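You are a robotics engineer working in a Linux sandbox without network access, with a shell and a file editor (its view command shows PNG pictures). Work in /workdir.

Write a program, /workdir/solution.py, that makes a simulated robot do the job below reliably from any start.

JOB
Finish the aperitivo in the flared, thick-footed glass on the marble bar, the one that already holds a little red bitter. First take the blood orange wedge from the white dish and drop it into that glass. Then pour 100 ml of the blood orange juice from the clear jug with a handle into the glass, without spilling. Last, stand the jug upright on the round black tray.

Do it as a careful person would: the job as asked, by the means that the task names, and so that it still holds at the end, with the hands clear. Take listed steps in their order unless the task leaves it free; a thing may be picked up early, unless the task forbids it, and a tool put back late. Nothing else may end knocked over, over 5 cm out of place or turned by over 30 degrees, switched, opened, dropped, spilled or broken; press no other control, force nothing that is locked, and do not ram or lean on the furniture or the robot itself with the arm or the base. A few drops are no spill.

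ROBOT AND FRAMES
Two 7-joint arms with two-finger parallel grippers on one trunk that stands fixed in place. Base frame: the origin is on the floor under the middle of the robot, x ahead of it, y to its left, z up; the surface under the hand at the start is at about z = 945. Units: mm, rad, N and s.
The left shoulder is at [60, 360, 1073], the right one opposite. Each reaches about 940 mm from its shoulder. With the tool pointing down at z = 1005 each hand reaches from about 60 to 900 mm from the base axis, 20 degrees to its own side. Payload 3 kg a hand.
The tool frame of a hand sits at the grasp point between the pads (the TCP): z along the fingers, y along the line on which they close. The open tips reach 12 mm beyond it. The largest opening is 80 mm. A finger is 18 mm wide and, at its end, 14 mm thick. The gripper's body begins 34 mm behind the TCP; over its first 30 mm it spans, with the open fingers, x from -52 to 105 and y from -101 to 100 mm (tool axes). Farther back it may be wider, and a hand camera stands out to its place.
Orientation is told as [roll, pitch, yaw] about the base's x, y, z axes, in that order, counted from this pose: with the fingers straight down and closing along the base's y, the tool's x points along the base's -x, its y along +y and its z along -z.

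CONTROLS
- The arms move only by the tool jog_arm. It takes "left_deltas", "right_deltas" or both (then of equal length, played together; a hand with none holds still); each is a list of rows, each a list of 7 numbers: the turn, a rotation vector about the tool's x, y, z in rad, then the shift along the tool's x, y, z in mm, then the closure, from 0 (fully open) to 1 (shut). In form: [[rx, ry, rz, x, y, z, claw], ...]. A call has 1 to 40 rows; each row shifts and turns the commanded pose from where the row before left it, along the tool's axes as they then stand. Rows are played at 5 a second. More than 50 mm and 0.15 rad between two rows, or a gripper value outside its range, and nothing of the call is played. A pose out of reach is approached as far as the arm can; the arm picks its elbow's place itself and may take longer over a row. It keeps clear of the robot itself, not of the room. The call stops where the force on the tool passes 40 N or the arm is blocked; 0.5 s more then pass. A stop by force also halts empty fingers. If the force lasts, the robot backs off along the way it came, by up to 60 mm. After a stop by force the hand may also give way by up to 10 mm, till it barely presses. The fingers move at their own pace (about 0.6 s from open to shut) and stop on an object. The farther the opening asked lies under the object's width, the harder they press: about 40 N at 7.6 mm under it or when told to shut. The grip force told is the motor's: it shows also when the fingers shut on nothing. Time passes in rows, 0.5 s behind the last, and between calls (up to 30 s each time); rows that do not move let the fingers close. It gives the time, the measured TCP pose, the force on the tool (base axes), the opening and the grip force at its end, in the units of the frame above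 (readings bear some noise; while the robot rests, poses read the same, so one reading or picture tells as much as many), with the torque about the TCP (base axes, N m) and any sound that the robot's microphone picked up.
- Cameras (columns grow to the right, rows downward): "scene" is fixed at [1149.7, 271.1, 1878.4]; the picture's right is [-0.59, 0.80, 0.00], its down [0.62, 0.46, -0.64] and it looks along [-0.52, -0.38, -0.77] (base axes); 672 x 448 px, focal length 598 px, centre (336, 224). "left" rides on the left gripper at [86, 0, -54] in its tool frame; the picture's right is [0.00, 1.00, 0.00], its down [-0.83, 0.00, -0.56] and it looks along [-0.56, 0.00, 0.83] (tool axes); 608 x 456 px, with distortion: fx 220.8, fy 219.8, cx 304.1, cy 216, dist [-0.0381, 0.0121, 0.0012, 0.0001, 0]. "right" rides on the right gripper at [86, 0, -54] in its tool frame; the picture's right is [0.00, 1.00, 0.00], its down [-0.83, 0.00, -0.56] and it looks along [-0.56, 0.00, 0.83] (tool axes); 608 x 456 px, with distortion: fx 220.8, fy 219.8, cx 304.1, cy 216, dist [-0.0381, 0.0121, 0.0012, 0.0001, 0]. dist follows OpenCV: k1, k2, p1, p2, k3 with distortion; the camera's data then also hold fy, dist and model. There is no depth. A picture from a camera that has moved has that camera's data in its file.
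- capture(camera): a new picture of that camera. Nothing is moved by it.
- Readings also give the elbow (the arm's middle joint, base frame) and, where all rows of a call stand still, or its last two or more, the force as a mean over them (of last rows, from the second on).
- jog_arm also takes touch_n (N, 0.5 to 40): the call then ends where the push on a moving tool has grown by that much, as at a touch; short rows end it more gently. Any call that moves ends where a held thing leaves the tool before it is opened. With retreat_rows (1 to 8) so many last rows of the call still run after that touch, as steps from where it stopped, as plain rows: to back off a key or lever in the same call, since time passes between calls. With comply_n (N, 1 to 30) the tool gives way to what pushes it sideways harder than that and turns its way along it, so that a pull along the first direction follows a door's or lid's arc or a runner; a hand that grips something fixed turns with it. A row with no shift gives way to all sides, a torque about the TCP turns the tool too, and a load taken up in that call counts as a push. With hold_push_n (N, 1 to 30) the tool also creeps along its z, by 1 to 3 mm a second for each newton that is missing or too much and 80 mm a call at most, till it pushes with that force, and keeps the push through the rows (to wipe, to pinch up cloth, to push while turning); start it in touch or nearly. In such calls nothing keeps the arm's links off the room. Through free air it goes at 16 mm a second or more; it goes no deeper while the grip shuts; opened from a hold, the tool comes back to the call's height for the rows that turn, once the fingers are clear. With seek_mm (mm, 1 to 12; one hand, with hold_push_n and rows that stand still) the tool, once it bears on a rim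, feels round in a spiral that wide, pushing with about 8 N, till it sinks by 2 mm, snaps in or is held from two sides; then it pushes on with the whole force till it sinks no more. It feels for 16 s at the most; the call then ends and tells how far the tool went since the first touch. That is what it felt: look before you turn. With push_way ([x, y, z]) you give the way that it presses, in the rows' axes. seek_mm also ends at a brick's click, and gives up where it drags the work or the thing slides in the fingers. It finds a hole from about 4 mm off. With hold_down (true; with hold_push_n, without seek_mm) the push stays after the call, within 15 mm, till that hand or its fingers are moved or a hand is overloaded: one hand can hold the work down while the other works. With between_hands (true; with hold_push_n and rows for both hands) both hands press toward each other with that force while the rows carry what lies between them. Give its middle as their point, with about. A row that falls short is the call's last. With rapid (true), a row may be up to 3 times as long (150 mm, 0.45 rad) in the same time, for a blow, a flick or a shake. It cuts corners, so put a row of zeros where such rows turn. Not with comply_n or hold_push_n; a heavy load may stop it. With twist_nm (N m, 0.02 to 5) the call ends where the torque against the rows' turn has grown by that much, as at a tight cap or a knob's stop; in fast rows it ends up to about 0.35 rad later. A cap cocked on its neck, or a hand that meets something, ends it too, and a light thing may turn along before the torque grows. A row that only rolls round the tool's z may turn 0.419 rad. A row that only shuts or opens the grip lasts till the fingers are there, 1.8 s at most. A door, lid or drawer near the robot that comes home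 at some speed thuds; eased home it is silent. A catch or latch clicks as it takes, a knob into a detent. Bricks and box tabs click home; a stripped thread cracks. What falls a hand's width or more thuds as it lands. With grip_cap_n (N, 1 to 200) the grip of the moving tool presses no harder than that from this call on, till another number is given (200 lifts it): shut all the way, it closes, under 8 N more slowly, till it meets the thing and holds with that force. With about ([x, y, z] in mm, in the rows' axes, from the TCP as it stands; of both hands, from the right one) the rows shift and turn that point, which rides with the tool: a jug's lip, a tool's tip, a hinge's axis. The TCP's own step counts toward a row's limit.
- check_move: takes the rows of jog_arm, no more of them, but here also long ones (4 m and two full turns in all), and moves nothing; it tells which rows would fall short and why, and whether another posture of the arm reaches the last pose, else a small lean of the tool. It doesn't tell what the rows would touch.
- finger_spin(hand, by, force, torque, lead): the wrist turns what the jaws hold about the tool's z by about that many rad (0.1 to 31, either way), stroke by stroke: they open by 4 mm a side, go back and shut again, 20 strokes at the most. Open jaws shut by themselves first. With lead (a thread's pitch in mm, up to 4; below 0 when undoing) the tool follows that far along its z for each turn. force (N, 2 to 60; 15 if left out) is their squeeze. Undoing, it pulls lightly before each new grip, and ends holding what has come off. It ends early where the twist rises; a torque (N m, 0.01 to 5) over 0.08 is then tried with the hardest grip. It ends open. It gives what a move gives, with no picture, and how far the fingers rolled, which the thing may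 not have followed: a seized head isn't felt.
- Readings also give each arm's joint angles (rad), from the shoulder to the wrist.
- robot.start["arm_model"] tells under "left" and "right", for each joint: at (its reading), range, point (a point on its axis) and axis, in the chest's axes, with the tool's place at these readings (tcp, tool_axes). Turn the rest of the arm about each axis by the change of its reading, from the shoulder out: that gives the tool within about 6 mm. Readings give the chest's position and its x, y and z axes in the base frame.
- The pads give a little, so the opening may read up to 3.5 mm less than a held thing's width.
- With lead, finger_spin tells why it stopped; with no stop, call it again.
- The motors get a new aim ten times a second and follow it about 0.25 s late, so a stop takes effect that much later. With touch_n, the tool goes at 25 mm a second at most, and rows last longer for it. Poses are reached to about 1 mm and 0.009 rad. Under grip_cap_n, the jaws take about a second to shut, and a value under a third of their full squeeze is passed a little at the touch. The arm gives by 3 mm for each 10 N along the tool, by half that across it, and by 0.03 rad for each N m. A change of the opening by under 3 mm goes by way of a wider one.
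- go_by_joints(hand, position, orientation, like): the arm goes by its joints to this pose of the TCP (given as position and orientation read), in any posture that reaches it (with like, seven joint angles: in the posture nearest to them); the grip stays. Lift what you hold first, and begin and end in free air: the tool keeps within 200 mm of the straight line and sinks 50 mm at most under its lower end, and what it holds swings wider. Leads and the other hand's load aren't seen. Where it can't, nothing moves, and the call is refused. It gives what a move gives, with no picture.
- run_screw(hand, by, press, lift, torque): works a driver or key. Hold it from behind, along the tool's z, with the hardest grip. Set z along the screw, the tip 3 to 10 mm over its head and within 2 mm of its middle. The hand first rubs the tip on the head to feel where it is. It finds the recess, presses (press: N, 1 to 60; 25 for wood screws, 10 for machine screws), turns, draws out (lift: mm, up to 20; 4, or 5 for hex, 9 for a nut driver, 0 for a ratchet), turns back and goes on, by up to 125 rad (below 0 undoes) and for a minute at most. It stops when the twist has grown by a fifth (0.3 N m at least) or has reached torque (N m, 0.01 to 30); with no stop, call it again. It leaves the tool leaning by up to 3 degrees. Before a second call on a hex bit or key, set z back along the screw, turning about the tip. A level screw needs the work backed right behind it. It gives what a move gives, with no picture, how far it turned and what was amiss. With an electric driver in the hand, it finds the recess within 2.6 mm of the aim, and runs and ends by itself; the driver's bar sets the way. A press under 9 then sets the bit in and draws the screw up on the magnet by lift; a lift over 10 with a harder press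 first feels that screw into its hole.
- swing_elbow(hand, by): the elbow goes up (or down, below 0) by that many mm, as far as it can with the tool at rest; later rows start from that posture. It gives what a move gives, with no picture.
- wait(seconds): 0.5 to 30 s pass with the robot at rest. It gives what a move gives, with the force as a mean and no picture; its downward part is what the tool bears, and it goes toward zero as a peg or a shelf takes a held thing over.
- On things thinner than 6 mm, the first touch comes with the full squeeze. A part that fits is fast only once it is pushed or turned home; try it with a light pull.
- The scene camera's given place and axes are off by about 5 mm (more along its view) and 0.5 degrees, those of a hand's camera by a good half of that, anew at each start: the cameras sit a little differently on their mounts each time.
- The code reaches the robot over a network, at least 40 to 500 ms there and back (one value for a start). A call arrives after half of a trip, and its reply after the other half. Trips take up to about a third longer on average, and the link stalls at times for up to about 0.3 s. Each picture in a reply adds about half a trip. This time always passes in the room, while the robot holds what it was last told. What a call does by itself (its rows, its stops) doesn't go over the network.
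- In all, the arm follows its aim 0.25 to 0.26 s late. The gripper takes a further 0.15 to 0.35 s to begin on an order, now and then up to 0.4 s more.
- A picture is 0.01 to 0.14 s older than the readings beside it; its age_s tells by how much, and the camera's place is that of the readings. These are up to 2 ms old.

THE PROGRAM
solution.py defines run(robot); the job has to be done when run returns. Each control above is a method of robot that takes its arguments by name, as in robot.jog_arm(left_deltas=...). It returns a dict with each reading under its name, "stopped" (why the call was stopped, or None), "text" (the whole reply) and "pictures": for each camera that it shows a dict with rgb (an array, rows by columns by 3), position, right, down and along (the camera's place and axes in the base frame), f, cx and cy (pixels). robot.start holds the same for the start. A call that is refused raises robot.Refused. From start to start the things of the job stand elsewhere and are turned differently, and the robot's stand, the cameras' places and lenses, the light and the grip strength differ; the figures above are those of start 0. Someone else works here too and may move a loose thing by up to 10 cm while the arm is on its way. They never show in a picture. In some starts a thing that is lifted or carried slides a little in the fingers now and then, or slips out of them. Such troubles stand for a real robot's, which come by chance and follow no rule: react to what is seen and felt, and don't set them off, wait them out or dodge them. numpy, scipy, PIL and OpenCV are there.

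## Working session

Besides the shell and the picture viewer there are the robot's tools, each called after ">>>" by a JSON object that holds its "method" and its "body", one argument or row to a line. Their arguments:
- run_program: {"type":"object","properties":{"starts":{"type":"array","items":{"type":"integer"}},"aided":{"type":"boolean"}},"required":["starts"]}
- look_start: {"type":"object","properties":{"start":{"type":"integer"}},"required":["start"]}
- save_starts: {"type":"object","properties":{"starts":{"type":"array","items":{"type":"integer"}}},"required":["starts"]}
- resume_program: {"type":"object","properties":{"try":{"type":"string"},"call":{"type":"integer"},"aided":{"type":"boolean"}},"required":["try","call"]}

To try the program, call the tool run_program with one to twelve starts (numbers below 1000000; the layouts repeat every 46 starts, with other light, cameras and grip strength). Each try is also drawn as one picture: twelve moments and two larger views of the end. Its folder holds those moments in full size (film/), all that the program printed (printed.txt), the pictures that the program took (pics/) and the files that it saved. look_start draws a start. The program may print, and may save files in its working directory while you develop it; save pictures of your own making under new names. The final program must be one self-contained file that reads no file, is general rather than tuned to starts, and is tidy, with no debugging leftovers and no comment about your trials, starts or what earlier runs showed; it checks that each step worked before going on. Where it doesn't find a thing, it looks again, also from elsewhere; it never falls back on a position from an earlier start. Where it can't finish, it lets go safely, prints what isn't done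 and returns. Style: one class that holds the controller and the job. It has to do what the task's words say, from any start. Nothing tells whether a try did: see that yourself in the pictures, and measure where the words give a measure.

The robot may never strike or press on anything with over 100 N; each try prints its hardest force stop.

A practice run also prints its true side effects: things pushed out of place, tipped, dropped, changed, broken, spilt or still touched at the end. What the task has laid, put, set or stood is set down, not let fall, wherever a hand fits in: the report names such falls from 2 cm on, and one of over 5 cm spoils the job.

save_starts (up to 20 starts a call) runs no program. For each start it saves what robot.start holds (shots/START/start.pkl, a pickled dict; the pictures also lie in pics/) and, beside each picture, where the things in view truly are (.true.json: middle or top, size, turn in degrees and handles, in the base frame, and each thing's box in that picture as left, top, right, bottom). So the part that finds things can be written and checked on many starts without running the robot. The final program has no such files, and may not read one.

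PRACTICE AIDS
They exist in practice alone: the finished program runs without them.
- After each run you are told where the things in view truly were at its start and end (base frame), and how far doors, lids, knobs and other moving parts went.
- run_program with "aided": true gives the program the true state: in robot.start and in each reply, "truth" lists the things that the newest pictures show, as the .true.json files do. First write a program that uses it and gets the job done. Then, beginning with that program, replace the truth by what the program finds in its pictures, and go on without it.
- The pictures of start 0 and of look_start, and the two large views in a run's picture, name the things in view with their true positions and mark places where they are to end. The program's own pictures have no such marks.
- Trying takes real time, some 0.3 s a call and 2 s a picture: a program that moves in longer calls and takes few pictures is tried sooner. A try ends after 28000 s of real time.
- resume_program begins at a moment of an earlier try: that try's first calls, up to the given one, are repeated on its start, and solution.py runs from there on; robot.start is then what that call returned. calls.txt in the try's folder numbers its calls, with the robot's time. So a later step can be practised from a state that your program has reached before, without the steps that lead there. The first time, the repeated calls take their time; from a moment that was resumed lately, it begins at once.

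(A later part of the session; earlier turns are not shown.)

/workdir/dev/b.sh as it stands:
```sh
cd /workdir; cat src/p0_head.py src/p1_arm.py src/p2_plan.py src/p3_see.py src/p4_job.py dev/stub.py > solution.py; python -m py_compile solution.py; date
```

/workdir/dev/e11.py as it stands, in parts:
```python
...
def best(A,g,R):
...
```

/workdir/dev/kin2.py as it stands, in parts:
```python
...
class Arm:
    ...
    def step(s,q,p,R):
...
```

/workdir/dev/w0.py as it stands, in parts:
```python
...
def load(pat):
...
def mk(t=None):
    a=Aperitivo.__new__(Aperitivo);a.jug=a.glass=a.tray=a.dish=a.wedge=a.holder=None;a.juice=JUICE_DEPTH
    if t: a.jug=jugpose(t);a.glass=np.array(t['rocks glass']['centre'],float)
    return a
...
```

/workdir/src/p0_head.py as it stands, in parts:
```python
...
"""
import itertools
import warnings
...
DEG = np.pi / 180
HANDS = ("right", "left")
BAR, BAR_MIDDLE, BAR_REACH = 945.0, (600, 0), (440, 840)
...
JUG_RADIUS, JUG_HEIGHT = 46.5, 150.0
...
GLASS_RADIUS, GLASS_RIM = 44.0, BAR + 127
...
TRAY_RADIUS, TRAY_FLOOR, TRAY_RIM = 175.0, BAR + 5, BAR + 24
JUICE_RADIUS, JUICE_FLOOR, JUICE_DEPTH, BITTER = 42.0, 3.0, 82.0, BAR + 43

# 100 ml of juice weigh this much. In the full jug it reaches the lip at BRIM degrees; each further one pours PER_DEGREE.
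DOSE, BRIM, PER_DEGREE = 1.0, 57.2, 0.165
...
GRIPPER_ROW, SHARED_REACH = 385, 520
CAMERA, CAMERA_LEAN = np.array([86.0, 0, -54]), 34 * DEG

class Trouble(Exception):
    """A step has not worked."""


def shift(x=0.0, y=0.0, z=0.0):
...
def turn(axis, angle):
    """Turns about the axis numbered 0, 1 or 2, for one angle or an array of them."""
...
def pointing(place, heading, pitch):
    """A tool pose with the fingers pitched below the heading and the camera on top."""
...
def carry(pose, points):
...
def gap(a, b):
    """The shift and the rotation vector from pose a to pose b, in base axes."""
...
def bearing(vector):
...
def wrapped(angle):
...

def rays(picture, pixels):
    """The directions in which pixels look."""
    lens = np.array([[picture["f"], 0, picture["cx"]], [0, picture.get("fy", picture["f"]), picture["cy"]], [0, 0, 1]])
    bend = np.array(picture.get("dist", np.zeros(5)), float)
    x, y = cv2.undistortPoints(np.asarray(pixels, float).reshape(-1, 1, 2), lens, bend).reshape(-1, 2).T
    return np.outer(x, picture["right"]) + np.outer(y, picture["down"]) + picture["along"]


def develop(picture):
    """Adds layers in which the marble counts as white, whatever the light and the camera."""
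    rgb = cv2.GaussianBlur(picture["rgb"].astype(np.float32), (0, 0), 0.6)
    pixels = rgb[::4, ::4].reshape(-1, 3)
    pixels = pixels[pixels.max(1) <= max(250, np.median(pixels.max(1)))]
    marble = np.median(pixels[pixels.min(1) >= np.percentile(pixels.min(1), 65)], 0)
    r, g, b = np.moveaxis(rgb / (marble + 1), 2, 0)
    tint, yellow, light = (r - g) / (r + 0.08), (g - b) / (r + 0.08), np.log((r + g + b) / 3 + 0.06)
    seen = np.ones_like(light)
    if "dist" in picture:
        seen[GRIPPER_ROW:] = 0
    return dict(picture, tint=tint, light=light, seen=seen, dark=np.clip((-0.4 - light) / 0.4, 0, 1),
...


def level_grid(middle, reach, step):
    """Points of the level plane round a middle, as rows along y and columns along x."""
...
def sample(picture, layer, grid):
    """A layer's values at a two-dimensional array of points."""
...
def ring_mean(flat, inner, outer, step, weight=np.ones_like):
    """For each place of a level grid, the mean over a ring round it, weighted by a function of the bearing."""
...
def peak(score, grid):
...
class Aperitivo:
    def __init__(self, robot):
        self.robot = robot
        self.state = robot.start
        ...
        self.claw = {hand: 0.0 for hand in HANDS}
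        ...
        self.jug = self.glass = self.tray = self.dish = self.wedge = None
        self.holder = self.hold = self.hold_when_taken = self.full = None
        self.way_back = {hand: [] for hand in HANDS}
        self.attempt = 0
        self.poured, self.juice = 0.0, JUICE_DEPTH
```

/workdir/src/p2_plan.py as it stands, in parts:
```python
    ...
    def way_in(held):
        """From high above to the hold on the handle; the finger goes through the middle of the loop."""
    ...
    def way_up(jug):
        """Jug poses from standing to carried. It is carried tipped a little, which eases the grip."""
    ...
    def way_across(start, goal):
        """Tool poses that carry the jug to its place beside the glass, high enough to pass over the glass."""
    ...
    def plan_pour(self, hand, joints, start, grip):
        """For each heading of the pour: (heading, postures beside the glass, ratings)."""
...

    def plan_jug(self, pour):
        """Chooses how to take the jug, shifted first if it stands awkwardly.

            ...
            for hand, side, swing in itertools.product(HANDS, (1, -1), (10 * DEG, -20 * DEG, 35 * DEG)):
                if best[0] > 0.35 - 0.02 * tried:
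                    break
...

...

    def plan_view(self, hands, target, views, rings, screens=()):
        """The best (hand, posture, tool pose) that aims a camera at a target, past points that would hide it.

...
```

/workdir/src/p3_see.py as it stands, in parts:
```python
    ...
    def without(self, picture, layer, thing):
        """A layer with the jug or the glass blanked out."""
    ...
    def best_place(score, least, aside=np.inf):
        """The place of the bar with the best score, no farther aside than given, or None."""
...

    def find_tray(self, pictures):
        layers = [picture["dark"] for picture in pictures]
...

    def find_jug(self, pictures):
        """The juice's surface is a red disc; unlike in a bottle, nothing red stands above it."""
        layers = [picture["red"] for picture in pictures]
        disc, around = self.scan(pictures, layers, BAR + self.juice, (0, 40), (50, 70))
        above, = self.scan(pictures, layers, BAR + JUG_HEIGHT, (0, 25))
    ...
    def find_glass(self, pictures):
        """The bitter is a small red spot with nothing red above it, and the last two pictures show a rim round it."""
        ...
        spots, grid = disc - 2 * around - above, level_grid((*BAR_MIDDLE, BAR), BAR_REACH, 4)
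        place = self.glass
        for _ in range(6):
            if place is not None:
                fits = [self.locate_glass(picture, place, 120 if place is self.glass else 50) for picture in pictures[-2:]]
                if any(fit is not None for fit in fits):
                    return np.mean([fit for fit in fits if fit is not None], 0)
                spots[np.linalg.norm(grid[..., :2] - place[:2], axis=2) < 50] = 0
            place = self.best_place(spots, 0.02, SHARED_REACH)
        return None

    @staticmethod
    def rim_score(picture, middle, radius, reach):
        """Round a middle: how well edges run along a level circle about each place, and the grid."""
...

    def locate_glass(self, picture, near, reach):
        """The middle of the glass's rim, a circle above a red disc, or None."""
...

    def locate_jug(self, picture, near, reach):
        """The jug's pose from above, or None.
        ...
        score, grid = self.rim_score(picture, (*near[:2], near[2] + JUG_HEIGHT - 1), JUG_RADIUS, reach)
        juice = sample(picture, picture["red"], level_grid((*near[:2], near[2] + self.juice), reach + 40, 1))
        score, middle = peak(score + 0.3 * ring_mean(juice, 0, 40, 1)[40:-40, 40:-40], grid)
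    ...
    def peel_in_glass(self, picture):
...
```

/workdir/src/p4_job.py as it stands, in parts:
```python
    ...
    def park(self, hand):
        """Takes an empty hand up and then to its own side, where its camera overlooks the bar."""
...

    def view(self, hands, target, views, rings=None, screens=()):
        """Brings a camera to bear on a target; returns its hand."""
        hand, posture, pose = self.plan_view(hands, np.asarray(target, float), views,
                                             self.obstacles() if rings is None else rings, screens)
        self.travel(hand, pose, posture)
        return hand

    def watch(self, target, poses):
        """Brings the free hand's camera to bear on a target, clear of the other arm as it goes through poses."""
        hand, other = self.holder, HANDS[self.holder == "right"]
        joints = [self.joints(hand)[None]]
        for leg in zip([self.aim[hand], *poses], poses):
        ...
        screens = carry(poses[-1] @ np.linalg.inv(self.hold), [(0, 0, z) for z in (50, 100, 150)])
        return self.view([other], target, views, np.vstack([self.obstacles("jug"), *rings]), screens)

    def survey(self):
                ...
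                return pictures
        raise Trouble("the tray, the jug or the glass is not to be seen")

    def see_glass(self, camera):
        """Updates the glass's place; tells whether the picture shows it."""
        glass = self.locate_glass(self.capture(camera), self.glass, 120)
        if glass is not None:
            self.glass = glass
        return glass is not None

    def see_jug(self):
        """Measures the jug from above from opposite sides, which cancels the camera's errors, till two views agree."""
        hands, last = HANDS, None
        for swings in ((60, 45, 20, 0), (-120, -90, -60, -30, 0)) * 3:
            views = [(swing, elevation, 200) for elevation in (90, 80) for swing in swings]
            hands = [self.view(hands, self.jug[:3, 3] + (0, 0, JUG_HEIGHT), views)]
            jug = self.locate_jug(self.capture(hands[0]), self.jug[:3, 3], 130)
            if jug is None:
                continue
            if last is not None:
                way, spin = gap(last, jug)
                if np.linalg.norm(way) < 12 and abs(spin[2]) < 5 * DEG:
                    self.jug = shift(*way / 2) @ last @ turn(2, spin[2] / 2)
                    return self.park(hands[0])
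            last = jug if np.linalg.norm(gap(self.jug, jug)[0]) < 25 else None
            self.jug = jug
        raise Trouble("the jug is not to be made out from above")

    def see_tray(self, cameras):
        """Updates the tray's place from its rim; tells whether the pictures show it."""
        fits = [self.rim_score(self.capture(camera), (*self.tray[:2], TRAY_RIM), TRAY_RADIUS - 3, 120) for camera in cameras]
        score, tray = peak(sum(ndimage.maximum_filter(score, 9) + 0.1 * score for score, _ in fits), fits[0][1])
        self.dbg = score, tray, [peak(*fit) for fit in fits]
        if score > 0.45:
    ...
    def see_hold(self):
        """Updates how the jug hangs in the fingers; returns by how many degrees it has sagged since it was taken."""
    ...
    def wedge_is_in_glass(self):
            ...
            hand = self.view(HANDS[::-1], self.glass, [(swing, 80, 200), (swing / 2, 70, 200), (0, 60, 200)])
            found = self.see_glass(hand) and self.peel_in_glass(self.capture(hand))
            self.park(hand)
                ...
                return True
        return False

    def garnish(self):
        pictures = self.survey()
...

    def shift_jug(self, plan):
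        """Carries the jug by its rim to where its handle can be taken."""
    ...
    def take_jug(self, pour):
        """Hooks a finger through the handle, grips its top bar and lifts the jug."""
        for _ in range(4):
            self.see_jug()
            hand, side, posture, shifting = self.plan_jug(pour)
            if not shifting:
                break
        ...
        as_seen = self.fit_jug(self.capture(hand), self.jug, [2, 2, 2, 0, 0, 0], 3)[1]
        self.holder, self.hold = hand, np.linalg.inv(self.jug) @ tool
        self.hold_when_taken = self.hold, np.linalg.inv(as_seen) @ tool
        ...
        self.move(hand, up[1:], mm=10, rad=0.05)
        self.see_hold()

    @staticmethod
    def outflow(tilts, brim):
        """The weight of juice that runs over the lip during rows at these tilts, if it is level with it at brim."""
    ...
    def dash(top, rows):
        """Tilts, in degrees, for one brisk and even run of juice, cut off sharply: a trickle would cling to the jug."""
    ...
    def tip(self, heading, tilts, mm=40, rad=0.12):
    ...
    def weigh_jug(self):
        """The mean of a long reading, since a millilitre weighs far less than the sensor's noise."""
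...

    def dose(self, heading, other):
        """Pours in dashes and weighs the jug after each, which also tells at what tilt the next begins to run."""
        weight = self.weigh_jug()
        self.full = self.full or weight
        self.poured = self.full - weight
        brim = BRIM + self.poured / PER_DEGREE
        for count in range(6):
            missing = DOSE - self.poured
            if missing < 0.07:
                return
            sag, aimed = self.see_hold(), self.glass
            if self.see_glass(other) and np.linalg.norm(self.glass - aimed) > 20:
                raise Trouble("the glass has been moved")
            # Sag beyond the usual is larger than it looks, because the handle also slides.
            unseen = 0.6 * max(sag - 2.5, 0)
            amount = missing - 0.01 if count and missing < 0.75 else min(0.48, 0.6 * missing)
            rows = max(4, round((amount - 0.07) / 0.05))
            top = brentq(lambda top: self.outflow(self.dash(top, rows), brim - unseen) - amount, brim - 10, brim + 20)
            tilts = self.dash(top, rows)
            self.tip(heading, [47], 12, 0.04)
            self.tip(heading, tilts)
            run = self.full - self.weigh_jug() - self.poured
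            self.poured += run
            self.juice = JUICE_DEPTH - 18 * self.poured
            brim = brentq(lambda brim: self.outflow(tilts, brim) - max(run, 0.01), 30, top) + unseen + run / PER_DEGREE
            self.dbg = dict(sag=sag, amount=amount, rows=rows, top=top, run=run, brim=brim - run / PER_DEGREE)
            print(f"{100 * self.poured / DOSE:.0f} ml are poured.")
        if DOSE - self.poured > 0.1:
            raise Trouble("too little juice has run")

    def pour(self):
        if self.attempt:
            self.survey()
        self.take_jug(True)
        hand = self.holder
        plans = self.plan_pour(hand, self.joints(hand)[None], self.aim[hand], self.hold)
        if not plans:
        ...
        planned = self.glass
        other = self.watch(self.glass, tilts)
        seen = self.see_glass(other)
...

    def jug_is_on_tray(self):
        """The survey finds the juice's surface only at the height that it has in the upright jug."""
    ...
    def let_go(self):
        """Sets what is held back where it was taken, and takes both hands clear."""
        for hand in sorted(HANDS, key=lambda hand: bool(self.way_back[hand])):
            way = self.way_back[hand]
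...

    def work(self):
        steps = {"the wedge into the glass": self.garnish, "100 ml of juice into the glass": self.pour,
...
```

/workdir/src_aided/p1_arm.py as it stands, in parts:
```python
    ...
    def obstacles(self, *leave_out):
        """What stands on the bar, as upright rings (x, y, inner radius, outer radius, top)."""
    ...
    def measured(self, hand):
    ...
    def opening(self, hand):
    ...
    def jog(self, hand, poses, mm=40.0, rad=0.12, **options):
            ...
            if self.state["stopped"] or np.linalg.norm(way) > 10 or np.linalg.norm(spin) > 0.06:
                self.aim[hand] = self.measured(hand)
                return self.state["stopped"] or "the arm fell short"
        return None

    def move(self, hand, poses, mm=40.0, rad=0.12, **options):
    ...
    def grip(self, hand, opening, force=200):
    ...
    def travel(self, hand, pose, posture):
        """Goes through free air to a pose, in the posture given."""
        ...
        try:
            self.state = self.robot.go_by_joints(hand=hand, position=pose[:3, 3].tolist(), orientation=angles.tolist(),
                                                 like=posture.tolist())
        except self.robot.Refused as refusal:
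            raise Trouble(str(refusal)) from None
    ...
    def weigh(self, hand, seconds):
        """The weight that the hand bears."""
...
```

```bash
cd /workdir; cp -r src src_021; python - <<'E'
import re
def sub(f,a,b,n=1):
    s=open('src/'+f).read(); assert s.count(a)>=1,(f,a); 
    if n==1: assert s.count(a)==1,(f,a,s.count(a))
    open('src/'+f,'w').write(s.replace(a,b))
def between(f,a,b,new):
    s=open('src/'+f).read(); i=s.index(a); j=s.index(b,i)
    open('src/'+f,'w').write(s[:i]+new+s[j:])

# head
between('p0_head.py','class Trouble','def shift','')
between('p0_head.py','def rays','def develop','')
sub('p0_head.py','JUICE_RADIUS, JUICE_FLOOR, JUICE_DEPTH, BITTER = 42.0, 3.0, 82.0, BAR + 43\n',
 'JUICE_RADIUS, JUICE_FLOOR, JUICE_DEPTH, JUICE_FALL = 42.0, 3.0, 82.0, 18.0\nBITTER, DRINK, DRINK_RISE = BAR + 43, BAR + 80, 24.0\n')
sub('p0_head.py','self.holder = self.hold = self.hold_when_taken = self.full = None\n        self.way_back = {hand: [] for hand in HANDS}\n        self.attempt = 0\n        self.poured, self.juice = 0.0, JUICE_DEPTH\n',
 'self.holder = self.hold = self.hold_when_taken = self.stood = self.full = None\n        self.way_back = {hand: [] for hand in HANDS}\n        self.attempt, self.poured = 0, 0.0\n')
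for f in ('p1_arm.py','p2_plan.py','p4_job.py'):
    s=open('src/'+f).read(); open('src/'+f,'w').write(s.replace('Trouble(','RuntimeError('))
# arm
between('p1_arm.py','        try:\n            self.state = self.robot.go_by_joints','        self.aim[hand] = self.measured(hand)\n        if self.state["stopped"]:\n            raise',
'''        self.state = self.robot.go_by_joints(hand=hand, position=pose[:3, 3].tolist(), orientation=angles.tolist(),
                                             like=posture.tolist())
''')
# plan
sub('p2_plan.py','def plan_jug(self, pour):\n        """Chooses how to take the jug, shifted first if it stands awkwardly.','def plan_jug(self, pour, enough):\n        """Chooses how to take the jug, shifted first unless the rating is enough as it stands.')
sub('p2_plan.py','if best[0] > 0.35 - 0.02 * tried:','if best[0] > min(enough, 0.35 - 0.02 * tried):')
s=open('src/p2_plan.py').read(); i=s.index('    def plan_view(')
open('src/p2_plan.py','w').write(s[:i]+'''    def plan_views(self, hands, target, views, rings, screens):
        """Ways (hand, posture, tool pose) to aim a camera at a target past points that would hide it, the best first.

        A view is (swing, elevation, distance), the swing counted from the line to the shoulder; early ones are preferred."""
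        plans = []
        for rank, ((swing, elevation, distance), hand) in enumerate(itertools.product(views, hands)):
            heading = bearing(target[:2] - self.shoulder[hand][:2]) + swing * DEG
            camera = pointing(target, heading, elevation * DEG) @ shift(z=-distance)
            pose = camera @ turn(1, CAMERA_LEAN) @ shift(*-CAMERA)
            entries, rating = self.entries(hand, pose, rings, most=4)
            if len(entries) and rating.max() > 0:
                aside = np.linalg.norm(np.cross(np.reshape(screens, (-1, 3)) - target, camera[:3, 2]), axis=1)
                worth = min(rating.max(), 0.5) * 0.98 ** rank * np.interp(aside.min(initial=99), (30, 90), (0.3, 1))
                plans.append((worth, hand, entries[rating.argmax()], pose))
        return [plan[1:] for plan in sorted(plans, key=lambda plan: -plan[0])]
''')
# see
sub('p3_see.py','BAR + self.juice, (0, 40)','BAR + self.juice_depth(), (0, 40)')
sub('p3_see.py','near[2] + self.juice)','near[2] + self.juice_depth())')
sub('p3_see.py','    def find_tray(self','''    def juice_depth(self):
        return JUICE_DEPTH - JUICE_FALL * self.poured / DOSE

    def find_tray(self''')
between('p3_see.py','        place = self.glass\n','    @staticmethod\n    def rim_score','''        place = self.glass
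        for _ in range(6):
            if place is not None:
                glass = self.locate_glass(pictures[-2:], place, 120 if place is self.glass else 50)
                if glass is not None:
                    return glass
                spots[np.linalg.norm(grid[..., :2] - place[:2], axis=2) < 50] = 0
            place = self.best_place(spots, 0.02, SHARED_REACH)
        return None

''')
between('p3_see.py','    def locate_glass','    def locate_jug','''    def glass_score(self, picture, near, reach):
        """Round a place: how well the picture shows the glass's rim, a circle above a red disc, and the grid."""
        picture = dict(picture, seen=self.without(picture, picture["seen"], "jug"))
        score, grid = self.rim_score(picture, (*near[:2], GLASS_RIM), GLASS_RADIUS - 1, reach)
        drink = np.maximum(picture["red"], picture["orange"]) * picture["seen"]
        below = sample(picture, drink, level_grid((*near[:2], DRINK + DRINK_RISE * self.poured / DOSE), reach + 50, 1))
        return score + 0.5 * (ring_mean(below, 0, 26, 1) - ring_mean(below, 38, 50, 1))[50:-50, 50:-50], grid

    def locate_glass(self, pictures, near, reach):
        """The middle of the glass's rim, or None. Less is asked of a picture that shows it where it was."""
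        scores, grids = zip(*(self.glass_score(picture, near, reach) for picture in pictures))
        if self.glass is not None:
            scores = scores + 0.12 * np.exp(-((grids[0] - self.glass) ** 2).sum(2) / 15 ** 2)
        scores = np.array([0.9 * ndimage.maximum_filter(score, 9) + 0.1 * score for score in scores])
        score, middle = peak(scores.max(0) + 0.3 * (scores.sum(0) - scores.max(0)), grids[0])
        self.dbg = score, middle
        return middle if score > 0.5 else None

''')
# job
between('p4_job.py','    def view(','    def watch(','''    def view(self, hands, target, views, rings=None, screens=()):
        """Brings a camera to bear on a target; returns its hand, or None if there is no way."""
        rings = self.obstacles() if rings is None else rings
        for hand, posture, pose in self.plan_views(hands, np.asarray(target, float), views, rings, screens):
            with contextlib.suppress(self.robot.Refused):
                self.travel(hand, pose, posture)
                return hand
        return None

''')
sub('p0_head.py','import itertools','import contextlib\nimport itertools')
sub('p4_job.py','        return self.view([other], target, views, np.vstack([self.obstacles("jug"), *rings]), screens)\n','        self.view([other], target, views, np.vstack([self.obstacles("jug"), *rings]), screens)\n')
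between('p4_job.py','    def see_glass','    def see_tray','''    def see_glass(self, camera):
        """Tells whether the glass is seen. A hand's camera updates its place; the scene's can only confirm it."""
        glass = self.locate_glass([self.capture(camera)], self.glass, 120)
        if glass is not None:
            self.glass = glass
            return True
        glass = self.locate_glass([self.capture("scene")], self.glass, 120)
        return glass is not None and np.linalg.norm(glass - self.glass) < 25

    def see_jug(self):
        """Measures the jug from above from opposite sides, which cancels the camera's errors, till two views agree."""
        hands, last = HANDS, None
        for swings in ((60, 45, 20, 0), (-120, -90, -60, -30, 0)) * 3:
            views = [(swing, elevation, 200) for elevation in (90, 80) for swing in swings]
            hand = self.view(hands, self.jug[:3, 3] + (0, 0, JUG_HEIGHT), views)
            if hand is None:
                continue
            hands, jug = [hand], self.locate_jug(self.capture(hand), self.jug[:3, 3], 130)
            if jug is None:
                continue
            if last is not None:
                way, spin = gap(last, jug)
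                if np.linalg.norm(way) < 12 and abs(spin[2]) < 5 * DEG:
                    self.jug = shift(*way / 2) @ last @ turn(2, spin[2] / 2)
                    return self.park(hand)
            last = jug if np.linalg.norm(gap(self.jug, jug)[0]) < 25 else None
            self.jug = jug
        raise RuntimeError("the jug is not to be made out from above")

''')
between('p4_job.py','            found = self.see_glass(hand) and','        return False\n\n    def garnish','''            if hand is not None:
                found = self.see_glass(hand) and self.peel_in_glass(self.capture(hand))
                self.park(hand)
                if found:
                    return True
''')
sub('p4_job.py','''        for _ in range(4):
            self.see_jug()
            hand, side, posture, shifting = self.plan_jug(pour)
''','''        for enough in (0.35, 0.22, 0.15, 0.1):
            self.see_jug()
            hand, side, posture, shifting = self.plan_jug(pour, enough)
''')
between('p4_job.py','        self.holder, self.hold = hand, np.linalg.inv(self.jug) @ tool','    @staticmethod\n    def outflow','''        self.holder, self.hold, self.stood = hand, np.linalg.inv(self.jug) @ tool, self.jug
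        self.hold_when_taken = self.hold, np.linalg.inv(as_seen) @ tool
        up = [pose @ self.hold for pose in self.way_up(self.jug)]
        self.move(hand, [shift(z=35) @ up[0]], mm=4)
        if self.weigh(hand, 1) < 4:
            raise RuntimeError("the jug has not come up")
        self.move(hand, up[1:], mm=10, rad=0.05)
        self.see_hold()

    def lower_jug(self, jug):
        """Lowers the jug toward a standing pose till it meets something; tells whether that is its footing."""
        hand, sag = self.holder, self.see_hold()
        standing = jug @ self.hold
        touched = (self.jog(hand, [shift(z=32) @ standing], mm=8)
                   or self.jog(hand, [shift(z=-12) @ standing], mm=2, touch_n=6))
        self.dbg = touched, (self.aim[hand] - standing)[2, 3]
        return bool(touched) and (self.aim[hand] - standing)[2, 3] < 12 + abs(sag)

    def release_jug(self, jug):
        """Opens the fingers and draws them out of the handle of the jug, which stands at this pose."""
        hand = self.holder
        self.jog(hand, [shift(z=-2) @ self.aim[hand]])
        self.grip(hand, 38)
        self.jug, self.holder = jug, None
        way = self.way_in(self.aim[hand])[::-1]
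        self.move(hand, way[1:3], mm=10)
        self.move(hand, way[3:])
        self.park(hand)

    def put_jug_back(self):
        hand = self.holder
        self.see_hold()
        _, upright, tipped = (pose @ self.hold for pose in self.way_up(self.stood))
        if np.linalg.norm(gap(self.aim[hand], upright)[0][:2]) > 20:
            self.move(hand, self.way_across(self.aim[hand], tipped)[1:], mm=14, rad=0.06)
        self.move(hand, [upright], mm=10, rad=0.05)
        self.lower_jug(self.stood)
        self.release_jug(self.stood)

''')
between('p4_job.py','    def dose(','    def pour(','''    def dose(self, heading, other):
        """Pours in ever smaller dashes and weighs the jug after each, which also tells at what tilt the next begins to run."""
        weight = self.weigh_jug()
        self.full = self.full or weight
        self.poured = self.full - weight
        brim, sag = BRIM + self.poured / PER_DEGREE, -np.inf
        for _ in range(7):
            missing = DOSE - self.poured
            if missing < 0.055:
                return
            aimed, before, sag = self.glass, sag, self.see_hold()
            if self.see_glass(other) and np.linalg.norm(self.glass - aimed) > 20:
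                raise RuntimeError("the glass has been moved")
            if sag > 8:
                raise RuntimeError("the jug has slipped in the fingers")
            # The jug settles back while it is tipped, so the last dash has already been poured with the lesser sag.
            brim -= max(before - sag, 0)
            # Sag beyond the usual is larger than it looks, because the handle also slides.
            unseen = 0.6 * max(sag - 2.5, 0)
            amount = missing if missing < 0.3 else min(0.45, 0.68 * missing)
            rows = max(4, round((amount - 0.07) / 0.05))
            top = brentq(lambda top: self.outflow(self.dash(top, rows), brim - unseen) - amount, brim - 10, brim + 20)
            tilts = self.dash(top, rows)
            self.tip(heading, [47], 12, 0.04)
            self.tip(heading, tilts)
            run = self.full - self.weigh_jug() - self.poured
            self.poured += run
            brim = brentq(lambda brim: self.outflow(tilts, brim) - max(run, 0.01), 30, top) + unseen + run / PER_DEGREE
            self.dbg = dict(sag=sag, amount=amount, rows=rows, top=top, run=run, brim=brim - run / PER_DEGREE)
            print(f"{100 * self.poured / DOSE:.0f} ml are poured.")
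        if DOSE - self.poured > 0.1:
            raise RuntimeError("too little juice has run")

''')
sub('p4_job.py','''        hand = self.holder
        plans = self.plan_pour(''','''        hand, other = self.holder, HANDS[self.holder == "right"]
        plans = self.plan_pour(''')
sub('p4_job.py','other = self.watch(self.glass, tilts)','self.watch(self.glass, tilts)')
between('p4_job.py','            self.see_hold()\n            if self.see_tray(("scene", *HANDS)) and','    def jug_is_on_tray','''            if self.see_tray(("scene", *HANDS)) and np.linalg.norm((self.tray - planned)[:2]) < 25 and self.lower_jug(jug):
                return self.release_jug(jug)
            self.move(hand, [upright @ self.hold, tipped @ self.hold], mm=10, rad=0.05)
        raise RuntimeError("the jug finds no footing on the tray")

''')
between('p4_job.py','        for hand in sorted(HANDS, key=lambda hand: bool(self.way_back','    def work(','''        for hand in sorted(HANDS, key=self.claw.get):
            if hand == self.holder:
                self.put_jug_back()
            way, self.way_back[hand] = self.way_back[hand], []
            if way and self.opening(hand) > 5:
                self.move(hand, [shift(z=max(0, way[0][2, 3] - self.aim[hand][2, 3])) @ self.aim[hand], *way[:-1]], 14, 0.06)
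                self.jog(hand, way[-1:], mm=2, touch_n=5)
            if self.claw[hand] == 1:
                self.grip(hand, min(self.opening(hand) + 26, 80))
            if self.aim[hand][2, 3] < BAR + 200:
                self.jog(hand, [self.aim[hand] @ shift(z=-55)], mm=10, touch_n=10)
            self.park(hand)

    def carry_out(self, step):
        """Tries a step a few times, each time from a safe state; tells whether it is done."""
        for self.attempt in range(6):
            try:
                step()
                return True
            except (RuntimeError, self.robot.Refused) as trouble:
                print(f"Set back: {trouble}.")
            for _ in range(3):
                try:
                    self.let_go()
                    break
                except (RuntimeError, self.robot.Refused) as trouble:
                    print(f"The hands are not clear: {trouble}.")
            else:
                break
        return False

''')
E
cat > dev/stub.py <<'E'


import pickle, time, functools
_LOG = []
def log(*a):
    with open('log.txt', 'a') as f: print(*a, file=f)
_print = print
def print(*a, **k):
    _print(*a, **k)
    if 'file' not in k: log(*a)
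def _fmt(v):
    if isinstance(v, np.ndarray):
        if v.shape == (4, 4): return '<%s %.1f>' % (np.round(v[:3, 3], 1), bearing(v[:2, 0]) / DEG)
        return str(np.round(v, 1)) if v.size < 8 else '..'
    if isinstance(v, (float, np.floating)): return '%.2f' % v
    if isinstance(v, (tuple, list)): return '(' + ', '.join(_fmt(x) for x in v[:6]) + ')'
    if isinstance(v, dict): return '..' if 'rgb' in v else ' '.join(k + '=' + _fmt(x) for k, x in v.items())
    return str(v)[:70]
class Dev(Aperitivo):
    count = 0
    known = {}
    def __init__(self, robot):
        Aperitivo.__init__(self, robot)
        for name in ('find_tray', 'find_jug', 'find_wedge', 'find_glass', 'locate_glass', 'locate_jug', 'locate_wedge', 'peel_in_glass', 'fit_jug', 'see_tray', 'see_hold',
                     'plan_jug', 'plan_wedge', 'watch', 'weigh_jug', 'lower_jug', 'let_go', 'check_wedge', 'take_jug', 'shift_jug', 'view'):
            setattr(self, name, self.wrap(name, getattr(self, name)))
    def wrap(self, name, f):
        def g(*a, **k):
            if name == 'see_hold' and isinstance(getattr(self, 'dbg', None), dict): log('   dash', _fmt(self.dbg))
            self.dbg = Aperitivo.dbg = None; del self.dbg
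            r = f(*a, **k)
            extra = self.opening(a[0]) if name == 'check_wedge' else self.opening(self.holder) if self.holder else ''
            if not (name == 'view' and r): log('%.0f #%d' % (self.state['time'], self.count), name, _fmt(r), '|', _fmt(self.dbg), extra)
            return r
        return g
    def dose(self, *a):
        Aperitivo.dose(self, *a); log('   dash', _fmt(self.dbg)); self.dbg = None
    def jog(self, hand, poses, *a, **k):
        stop = Aperitivo.jog(self, hand, poses, *a, **k)
        if stop: log('%.0f' % self.state['time'], 'STOP', hand, stop[:90], _fmt(self.aim[hand]), 'goal', _fmt(poses[-1]))
        if self.state.get('sound'): log('   sound', self.state['sound'])
        return stop
    def capture(self, c):
        if self.holder: self.jug = self.measured(self.holder) @ np.linalg.inv(self.hold)
        o = self.robot.capture(camera=c); self.count += 1
        t = o.get('truth')
        if t:
            if isinstance(t, dict): t = t.get('things', t)
            for k in t: self.known[k['name']] = k
        pickle.dump(dict(pic=o['pictures'][c], truth=dict(self.known), state={k: v for k, v in self.state.items() if k not in ('pictures', 'text', 'truth')},
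                         me={k: getattr(self, k) for k in ('jug', 'glass', 'tray', 'dish', 'wedge', 'holder', 'hold', 'hold_when_taken', 'poured')}, hold=self.hold, holder=self.holder), open(f'c{self.count:02d}_{c}.pkl', 'wb'))
        if c == self.holder and t and 'juice jug' in self.known:
            j = self.known['juice jug']; want = self.jug
            log('     truth off', np.round(want[:3,:3].T @ (np.array(j['centre']) - carry(want, [[-22.5, 0, 75]])[0])).astype(int), 'tilt', round(j['tilt'] - np.degrees(np.arccos(min(1, want[2, 2]))),1), 'yaw', round(wrapped(j['yaw'] * DEG - bearing(want[:2, 0])) / DEG))
        return develop(o['pictures'][c])


def run(robot):
    Dev(robot).work()
E
sed -i 's/a.juice=JUICE_DEPTH/a.poured=0.0/' dev/w0.py
sh dev/b.sh; grep -n "Trouble\|self.juice\b" solution.py; python -m pyflakes solution.py 2>/dev/null | head
cd dev; cat > g4.py <<'E'
from w0 import *
import os
L=load('021_start*/c*.pkl')
D=dict(L)
names=[n for n,_ in L]
# replay every locate_glass of the logs
for run in sorted({n.split('/')[0] for n in names}):
    ks=sorted({int(m) for m in re.findall(r'#(\d+) locate_glass',open('/workdir/runs/'+run+'/printed.txt').read())})
    sv={int(m) for m in re.findall(r'#(\d+) find_glass',open('/workdir/runs/'+run+'/printed.txt').read())}
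    get=lambda k:[D[n] for n in names if n.startswith(run+'/c%02d_'%k)][0]
    out=[]
    for k in ks:
        d=get(k);a=mk();a.jug=d['me']['jug'];a.glass=d['me']['glass'];a.poured=(82-d['me']['juice'])/18
        g=np.array(d['truth']['rocks glass']['centre'])
        if k in sv:
            P=[develop(get(j)['pic']) for j in range(k-4,k+1)]
            a.jug=shift(*a.find_jug(P)[:2],BAR)
            r=a.find_glass(P)
        else: r=a.locate_glass([develop(d['pic'])],a.glass,120)
        out.append('%s%d:%s(%.2f)'%('S' if k in sv else '',k,'-' if r is None else '%.0f'%np.linalg.norm(r[:2]-g[:2]),a.dbg[0]))
    print(run,' '.join(out))
E
python g4.py
```

```text
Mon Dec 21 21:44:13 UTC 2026
021_start12 S5:6(1.08) 8:2(1.26) 9:4(1.20) 16:3(0.97) 18:4(0.99) 20:-(0.49) 22:7(0.57) S35:6(1.75)
021_start13 S5:7(1.06) 8:6(1.24) 9:10(1.04) 19:8(0.51) 20:8(0.71) S25:7(1.24) 31:8(0.54) 32:8(0.73) S37:8(1.26) 43:7(0.52) 44:7(0.74) S49:7(1.26) 58:7(1.20) 60:7(1.21) 62:6(1.12) 64:7(1.23) S77:7(1.74)
021_start16 S5:3(1.08) 8:4(1.25) 9:5(1.19) 19:3(1.23) 21:4(1.25) 23:6(0.83) 25:7(0.84) 27:7(0.83) S40:4(1.69)
021_start18 S5:2(1.20) 8:3(1.16) 9:4(1.14) 19:2(1.23) 21:2(1.22) 23:2(0.95) 25:4(1.06) S38:5(1.73)
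021_start2 S5:4(0.95) 8:5(1.27) 9:5(1.16) 19:4(0.86) 21:5(0.91) 23:-(0.36) 25:-(0.35) S38:3(1.64)
021_start24 S5:1(1.12) 8:3(1.11) 9:2(0.80) 19:3(1.19) 21:3(1.27) 23:3(1.16) 25:3(1.23) S38:3(1.69)
021_start36 S5:7(0.84) 8:2(1.27) 9:3(1.22) 22:-(0.28) 23:2(0.75) S28:6(1.08) S41:7(1.10) 47:2(0.98) 49:2(0.99) 51:2(0.93) 53:2(1.08) S58:5(1.14) S65:6(1.16) 77:-(0.29) 78:2(0.90)
021_start4 S5:3(1.06) 8:2(1.31) 9:4(1.12) 19:3(1.16) 21:3(1.16) 23:4(1.01) 25:3(1.14) S38:2(1.69)
021_start44 S5:4(1.10) 8:5(1.25) 9:2(1.23) 16:4(0.75) 17:4(0.78) S22:3(1.40) 28:4(0.72) 29:4(0.76) S34:3(1.39) S43:4(1.40) 49:4(0.77) 50:4(0.74) S55:3(1.37) 61:5(0.75) 62:5(0.75)
021_start6 S5:3(1.13) 8:3(1.26) 9:2(1.30) 16:-(0.32) 17:2(0.88) 19:2(0.59) 21:-(0.29) 23:-(0.25) S36:2(1.75)
021_start7 S5:4(1.29) 8:3(1.33) 9:2(1.16) 19:3(0.91) 21:3(0.91) 23:3(0.75) 25:5(1.05) S38:5(1.74)
021_start9 S5:6(1.04) 8:2(1.24) 9:3(1.10) 19:3(0.91) 21:4(0.94) 23:4(0.92) 25:5(1.08) S30:7(1.38) 36:5(1.08) S41:8(1.40) 47:5(1.08) S52:8(1.40) 58:6(1.07) S63:7(1.38) 69:6(1.04)
```

>>> {"method": "run_program", "body": {
  "starts": [55,59,82,90,52,70,46,47,49,51,54,56]
}}

```text
start 55: the program ran to its end; ended at 445 s after 131 calls; force stops 0; side effects: none; picture: runs/022_start55/film.png
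truly, at the start (base frame, mm): blood orange wedge middle [627.0, 445.0, 966.0], turned -90.0 degrees; rocks glass middle [888.0, 71.0, 1014.0], turned -118.0 degrees; juice jug middle [555.0, 242.0, 1020.0], turned 120.0 degrees; round tray middle [607.0, -109.0, 957.0], turned 92.0 degrees
truly, at the end (base frame, mm): rocks glass middle [888.0, 71.0, 1014.0], turned -118.0 degrees; juice jug middle [590.0, -90.0, 1024.0], turned -40.0 degrees; round tray middle [607.0, -109.0, 957.0], turned 92.0 degrees
49 ml are poured.
85 ml are poured.
102 ml are poured.
The aperitivo is finished.

start 59: the program ran to its end; ended at 602 s after 162 calls; force stops 1, the hardest at 43 N; side effects: none; picture: runs/022_start59/film.png
truly, at the start (base frame, mm): blood orange wedge middle [627.0, 79.0, 966.0], turned -90.0 degrees; rocks glass middle [888.0, 71.0, 1014.0], turned -118.0 degrees; juice jug middle [472.0, -104.0, 1020.0], turned -47.0 degrees; round tray middle [570.0, -481.0, 957.0], turned -90.0 degrees; jigger middle [530.0, 279.0, 986.0], turned -90.0 degrees; garnish dish middle [610.0, 79.0, 957.0], turned -90.0 degrees
truly, at the end (base frame, mm): rocks glass middle [888.0, 71.0, 1014.0], turned -118.0 degrees; juice jug middle [545.0, -495.0, 1024.0], turned 16.0 degrees; round tray middle [570.0, -481.0, 957.0], turned -90.0 degrees
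Set back: the handle is not in the fingers.
43 ml are poured.
85 ml are poured.
99 ml are poured.
The aperitivo is finished.

start 82: the program ran to its end; ended at 446 s after 134 calls; force stops 0; side effects: none; picture: runs/022_start82/film.png
truly, at the start (base frame, mm): blood orange wedge middle [676.0, 400.0, 966.0], turned -90.0 degrees; rocks glass middle [938.0, 71.0, 1014.0], turned -118.0 degrees; juice jug middle [526.0, 137.0, 1020.0], turned 165.0 degrees; round tray middle [652.0, -363.0, 957.0], turned -79.0 degrees; garnish dish middle [660.0, 400.0, 957.0], turned -90.0 degrees
truly, at the end (base frame, mm): rocks glass middle [938.0, 71.0, 1014.0], turned -118.0 degrees; juice jug middle [628.0, -355.0, 1024.0], turned -21.0 degrees; round tray middle [652.0, -363.0, 957.0], turned -79.0 degrees
43 ml are poured.
85 ml are poured.
100 ml are poured.
The aperitivo is finished.

start 90: the program ran to its end; ended at 222 s after 108 calls; force stops 0; side effects: juice jug tipped; spilled 419 ml or g; juice jug was dropped, not set down; something was spilt; picture: runs/022_start90/film.png
truly, at the start (base frame, mm): blood orange wedge middle [626.0, 40.0, 966.0], turned -90.0 degrees; rocks glass middle [888.0, 21.0, 1014.0], turned -118.0 degrees; juice jug middle [672.0, -125.0, 1020.0], turned 17.0 degrees; round tray middle [594.0, -463.0, 957.0], turned 87.0 degrees
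truly, at the end (base frame, mm): blood orange wedge middle [882.0, 6.0, 1010.0], turned 116.0 degrees; rocks glass middle [888.0, 21.0, 1014.0], turned -118.0 degrees; juice jug middle [628.0, -136.0, 981.0], turned 136.0 degrees; round tray middle [594.0, -463.0, 957.0], turned 87.0 degrees
Set back: stopped in row 8 (right hand): the held thing left the tool; the commanded pose is now the measured one.
Set back: the jug is not to be made out from above.
Set back: the jug is not to be made out from above.
Set back: the jug is not to be made out from above.
Set back: the jug is not to be made out from above.
Set back: the jug is not to be made out from above.
Not done: 100 ml of juice into the glass; the jug onto the tray.

start 52: the program ran to its end; ended at 397 s after 117 calls; force stops 0; side effects: none; picture: runs/022_start52/film.png
truly, at the start (base frame, mm): blood orange wedge middle [668.0, 210.0, 966.0], turned -90.0 degrees; rocks glass middle [888.0, 21.0, 1014.0], turned -118.0 degrees; juice jug middle [661.0, -79.0, 1020.0], turned -105.0 degrees; round tray middle [477.0, -423.0, 957.0], turned -130.0 degrees; garnish dish middle [652.0, 210.0, 957.0], turned -90.0 degrees; jigger middle [572.0, 410.0, 986.0], turned -90.0 degrees
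truly, at the end (base frame, mm): rocks glass middle [888.0, 21.0, 1014.0], turned -118.0 degrees; juice jug middle [493.0, -416.0, 1024.0], turned -163.0 degrees; round tray middle [477.0, -423.0, 957.0], turned -130.0 degrees
42 ml are poured.
87 ml are poured.
101 ml are poured.
The aperitivo is finished.

start 70: the program ran to its end; ended at 402 s after 112 calls; force stops 0; side effects: none; picture: runs/022_start70/film.png
truly, at the start (base frame, mm): blood orange wedge middle [626.0, 344.0, 966.0], turned -90.0 degrees; rocks glass middle [888.0, -29.0, 1014.0], turned -118.0 degrees; juice jug middle [627.0, 126.0, 1020.0], turned -7.0 degrees; round tray middle [546.0, -196.0, 957.0], turned -136.0 degrees; garnish dish middle [610.0, 344.0, 957.0], turned -90.0 degrees
truly, at the end (base frame, mm): rocks glass middle [888.0, -29.0, 1014.0], turned -118.0 degrees; juice jug middle [529.0, -202.0, 1024.0], turned 14.0 degrees; round tray middle [546.0, -196.0, 957.0], turned -136.0 degrees
42 ml are poured.
75 ml are poured.
104 ml are poured.
The aperitivo is finished.

start 46: the program ran to its end; ended at 431 s after 112 calls; force stops 0; side effects: none; picture: runs/022_start46/film.png
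truly, at the start (base frame, mm): blood orange wedge middle [687.0, 210.0, 966.0], turned -90.0 degrees; rocks glass middle [888.0, 21.0, 1014.0], turned -118.0 degrees; juice jug middle [596.0, -103.0, 1020.0], turned 6.0 degrees; round tray middle [603.0, -436.0, 957.0], turned 163.0 degrees
truly, at the end (base frame, mm): rocks glass middle [888.0, 21.0, 1014.0], turned -118.0 degrees; juice jug middle [619.0, -450.0, 1024.0], turned -9.0 degrees; round tray middle [603.0, -436.0, 957.0], turned 163.0 degrees
73 ml are poured.
83 ml are poured.
96 ml are poured.
The aperitivo is finished.

start 47: the program ran to its end; ended at 454 s after 131 calls; force stops 0; side effects: bitter bottle tipped; bitter bottle was pushed out of place; picture: runs/022_start47/film.png
truly, at the start (base frame, mm): blood orange wedge middle [627.0, 265.0, 966.0], turned -90.0 degrees; rocks glass middle [888.0, 21.0, 1014.0], turned -118.0 degrees; juice jug middle [473.0, 82.0, 1020.0], turned 58.0 degrees; round tray middle [563.0, -376.0, 957.0], turned 93.0 degrees; garnish dish middle [610.0, 265.0, 957.0], turned -90.0 degrees; jigger middle [530.0, 465.0, 986.0], turned -90.0 degrees
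truly, at the end (base frame, mm): rocks glass middle [888.0, 21.0, 1014.0], turned -118.0 degrees; juice jug middle [550.0, -374.0, 1024.0], turned -6.0 degrees; round tray middle [563.0, -376.0, 957.0], turned 93.0 degrees
Set back: the wedge is no longer where it was.
62 ml are poured.
82 ml are poured.
107 ml are poured.
The aperitivo is finished.

start 49: the program ran to its end; ended at 461 s after 154 calls; force stops 0; side effects: none; picture: runs/022_start49/film.png
truly, at the start (base frame, mm): blood orange wedge middle [627.0, 84.0, 966.0], turned -90.0 degrees; rocks glass middle [888.0, -29.0, 1014.0], turned -118.0 degrees; juice jug middle [780.0, -202.0, 1020.0], turned 88.0 degrees; round tray middle [542.0, -528.0, 957.0], turned -120.0 degrees; jigger middle [530.0, 284.0, 986.0], turned -90.0 degrees; garnish dish middle [610.0, 84.0, 957.0], turned -90.0 degrees
truly, at the end (base frame, mm): rocks glass middle [888.0, -29.0, 1014.0], turned -118.0 degrees; juice jug middle [543.0, -504.0, 1024.0], turned -49.0 degrees; round tray middle [542.0, -528.0, 957.0], turned -120.0 degrees
208 ml are poured.
Set back: the jug does not stand on the tray.
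Set back: the jug is not to be made out from above.
Set back: the jug is not to be made out from above.
Set back: the jug is not to be made out from above.
The aperitivo is finished.

start 51: the program ran to its end; ended at 463 s after 132 calls; force stops 0; side effects: none; picture: runs/022_start51/film.png
truly, at the start (base frame, mm): blood orange wedge middle [627.0, 327.0, 966.0], turned -90.0 degrees; rocks glass middle [888.0, 21.0, 1014.0], turned -118.0 degrees; juice jug middle [631.0, 124.0, 1020.0], turned 106.0 degrees; round tray middle [551.0, -206.0, 957.0], turned 153.0 degrees; garnish dish middle [610.0, 327.0, 957.0], turned -90.0 degrees
truly, at the end (base frame, mm): rocks glass middle [888.0, 21.0, 1014.0], turned -118.0 degrees; juice jug middle [531.0, -208.0, 1024.0], turned 17.0 degrees; round tray middle [551.0, -206.0, 957.0], turned 153.0 degrees
56 ml are poured.
90 ml are poured.
96 ml are poured.
The aperitivo is finished.

start 54: the program ran to its end; ended at 464 s after 133 calls; force stops 0; side effects: none; picture: runs/022_start54/film.png
truly, at the start (base frame, mm): blood orange wedge middle [473.0, 210.0, 966.0], turned -90.0 degrees; rocks glass middle [888.0, 21.0, 1014.0], turned -118.0 degrees; juice jug middle [664.0, -20.0, 1020.0], turned 78.0 degrees; round tray middle [483.0, -294.0, 957.0], turned 0.0 degrees; garnish dish middle [457.0, 210.0, 957.0], turned -90.0 degrees; jigger middle [377.0, 410.0, 986.0], turned -90.0 degrees
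truly, at the end (base frame, mm): rocks glass middle [888.0, 21.0, 1014.0], turned -118.0 degrees; juice jug middle [499.0, -317.0, 1024.0], turned 38.0 degrees; round tray middle [483.0, -294.0, 957.0], turned 1.0 degrees; jigger middle [377.0, 410.0, 986.0], turned -90.0 degrees
54 ml are poured.
89 ml are poured.
101 ml are poured.
The aperitivo is finished.

start 56: the program ran to its end; ended at 425 s after 112 calls; force stops 0; side effects: none; picture: runs/022_start56/film.png
truly, at the start (base frame, mm): blood orange wedge middle [487.0, 210.0, 966.0], turned -90.0 degrees; rocks glass middle [888.0, 21.0, 1014.0], turned -118.0 degrees; juice jug middle [627.0, -31.0, 1020.0], turned -22.0 degrees; round tray middle [490.0, -309.0, 957.0], turned -175.0 degrees; garnish dish middle [470.0, 210.0, 957.0], turned -90.0 degrees; jigger middle [390.0, 410.0, 986.0], turned -90.0 degrees
truly, at the end (base frame, mm): rocks glass middle [888.0, 21.0, 1014.0], turned -118.0 degrees; juice jug middle [471.0, -301.0, 1024.0], turned -28.0 degrees; round tray middle [490.0, -309.0, 957.0], turned -175.0 degrees; jigger middle [390.0, 410.0, 986.0], turned -90.0 degrees
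41 ml are poured.
80 ml are poured.
99 ml are poured.
The aperitivo is finished.
```

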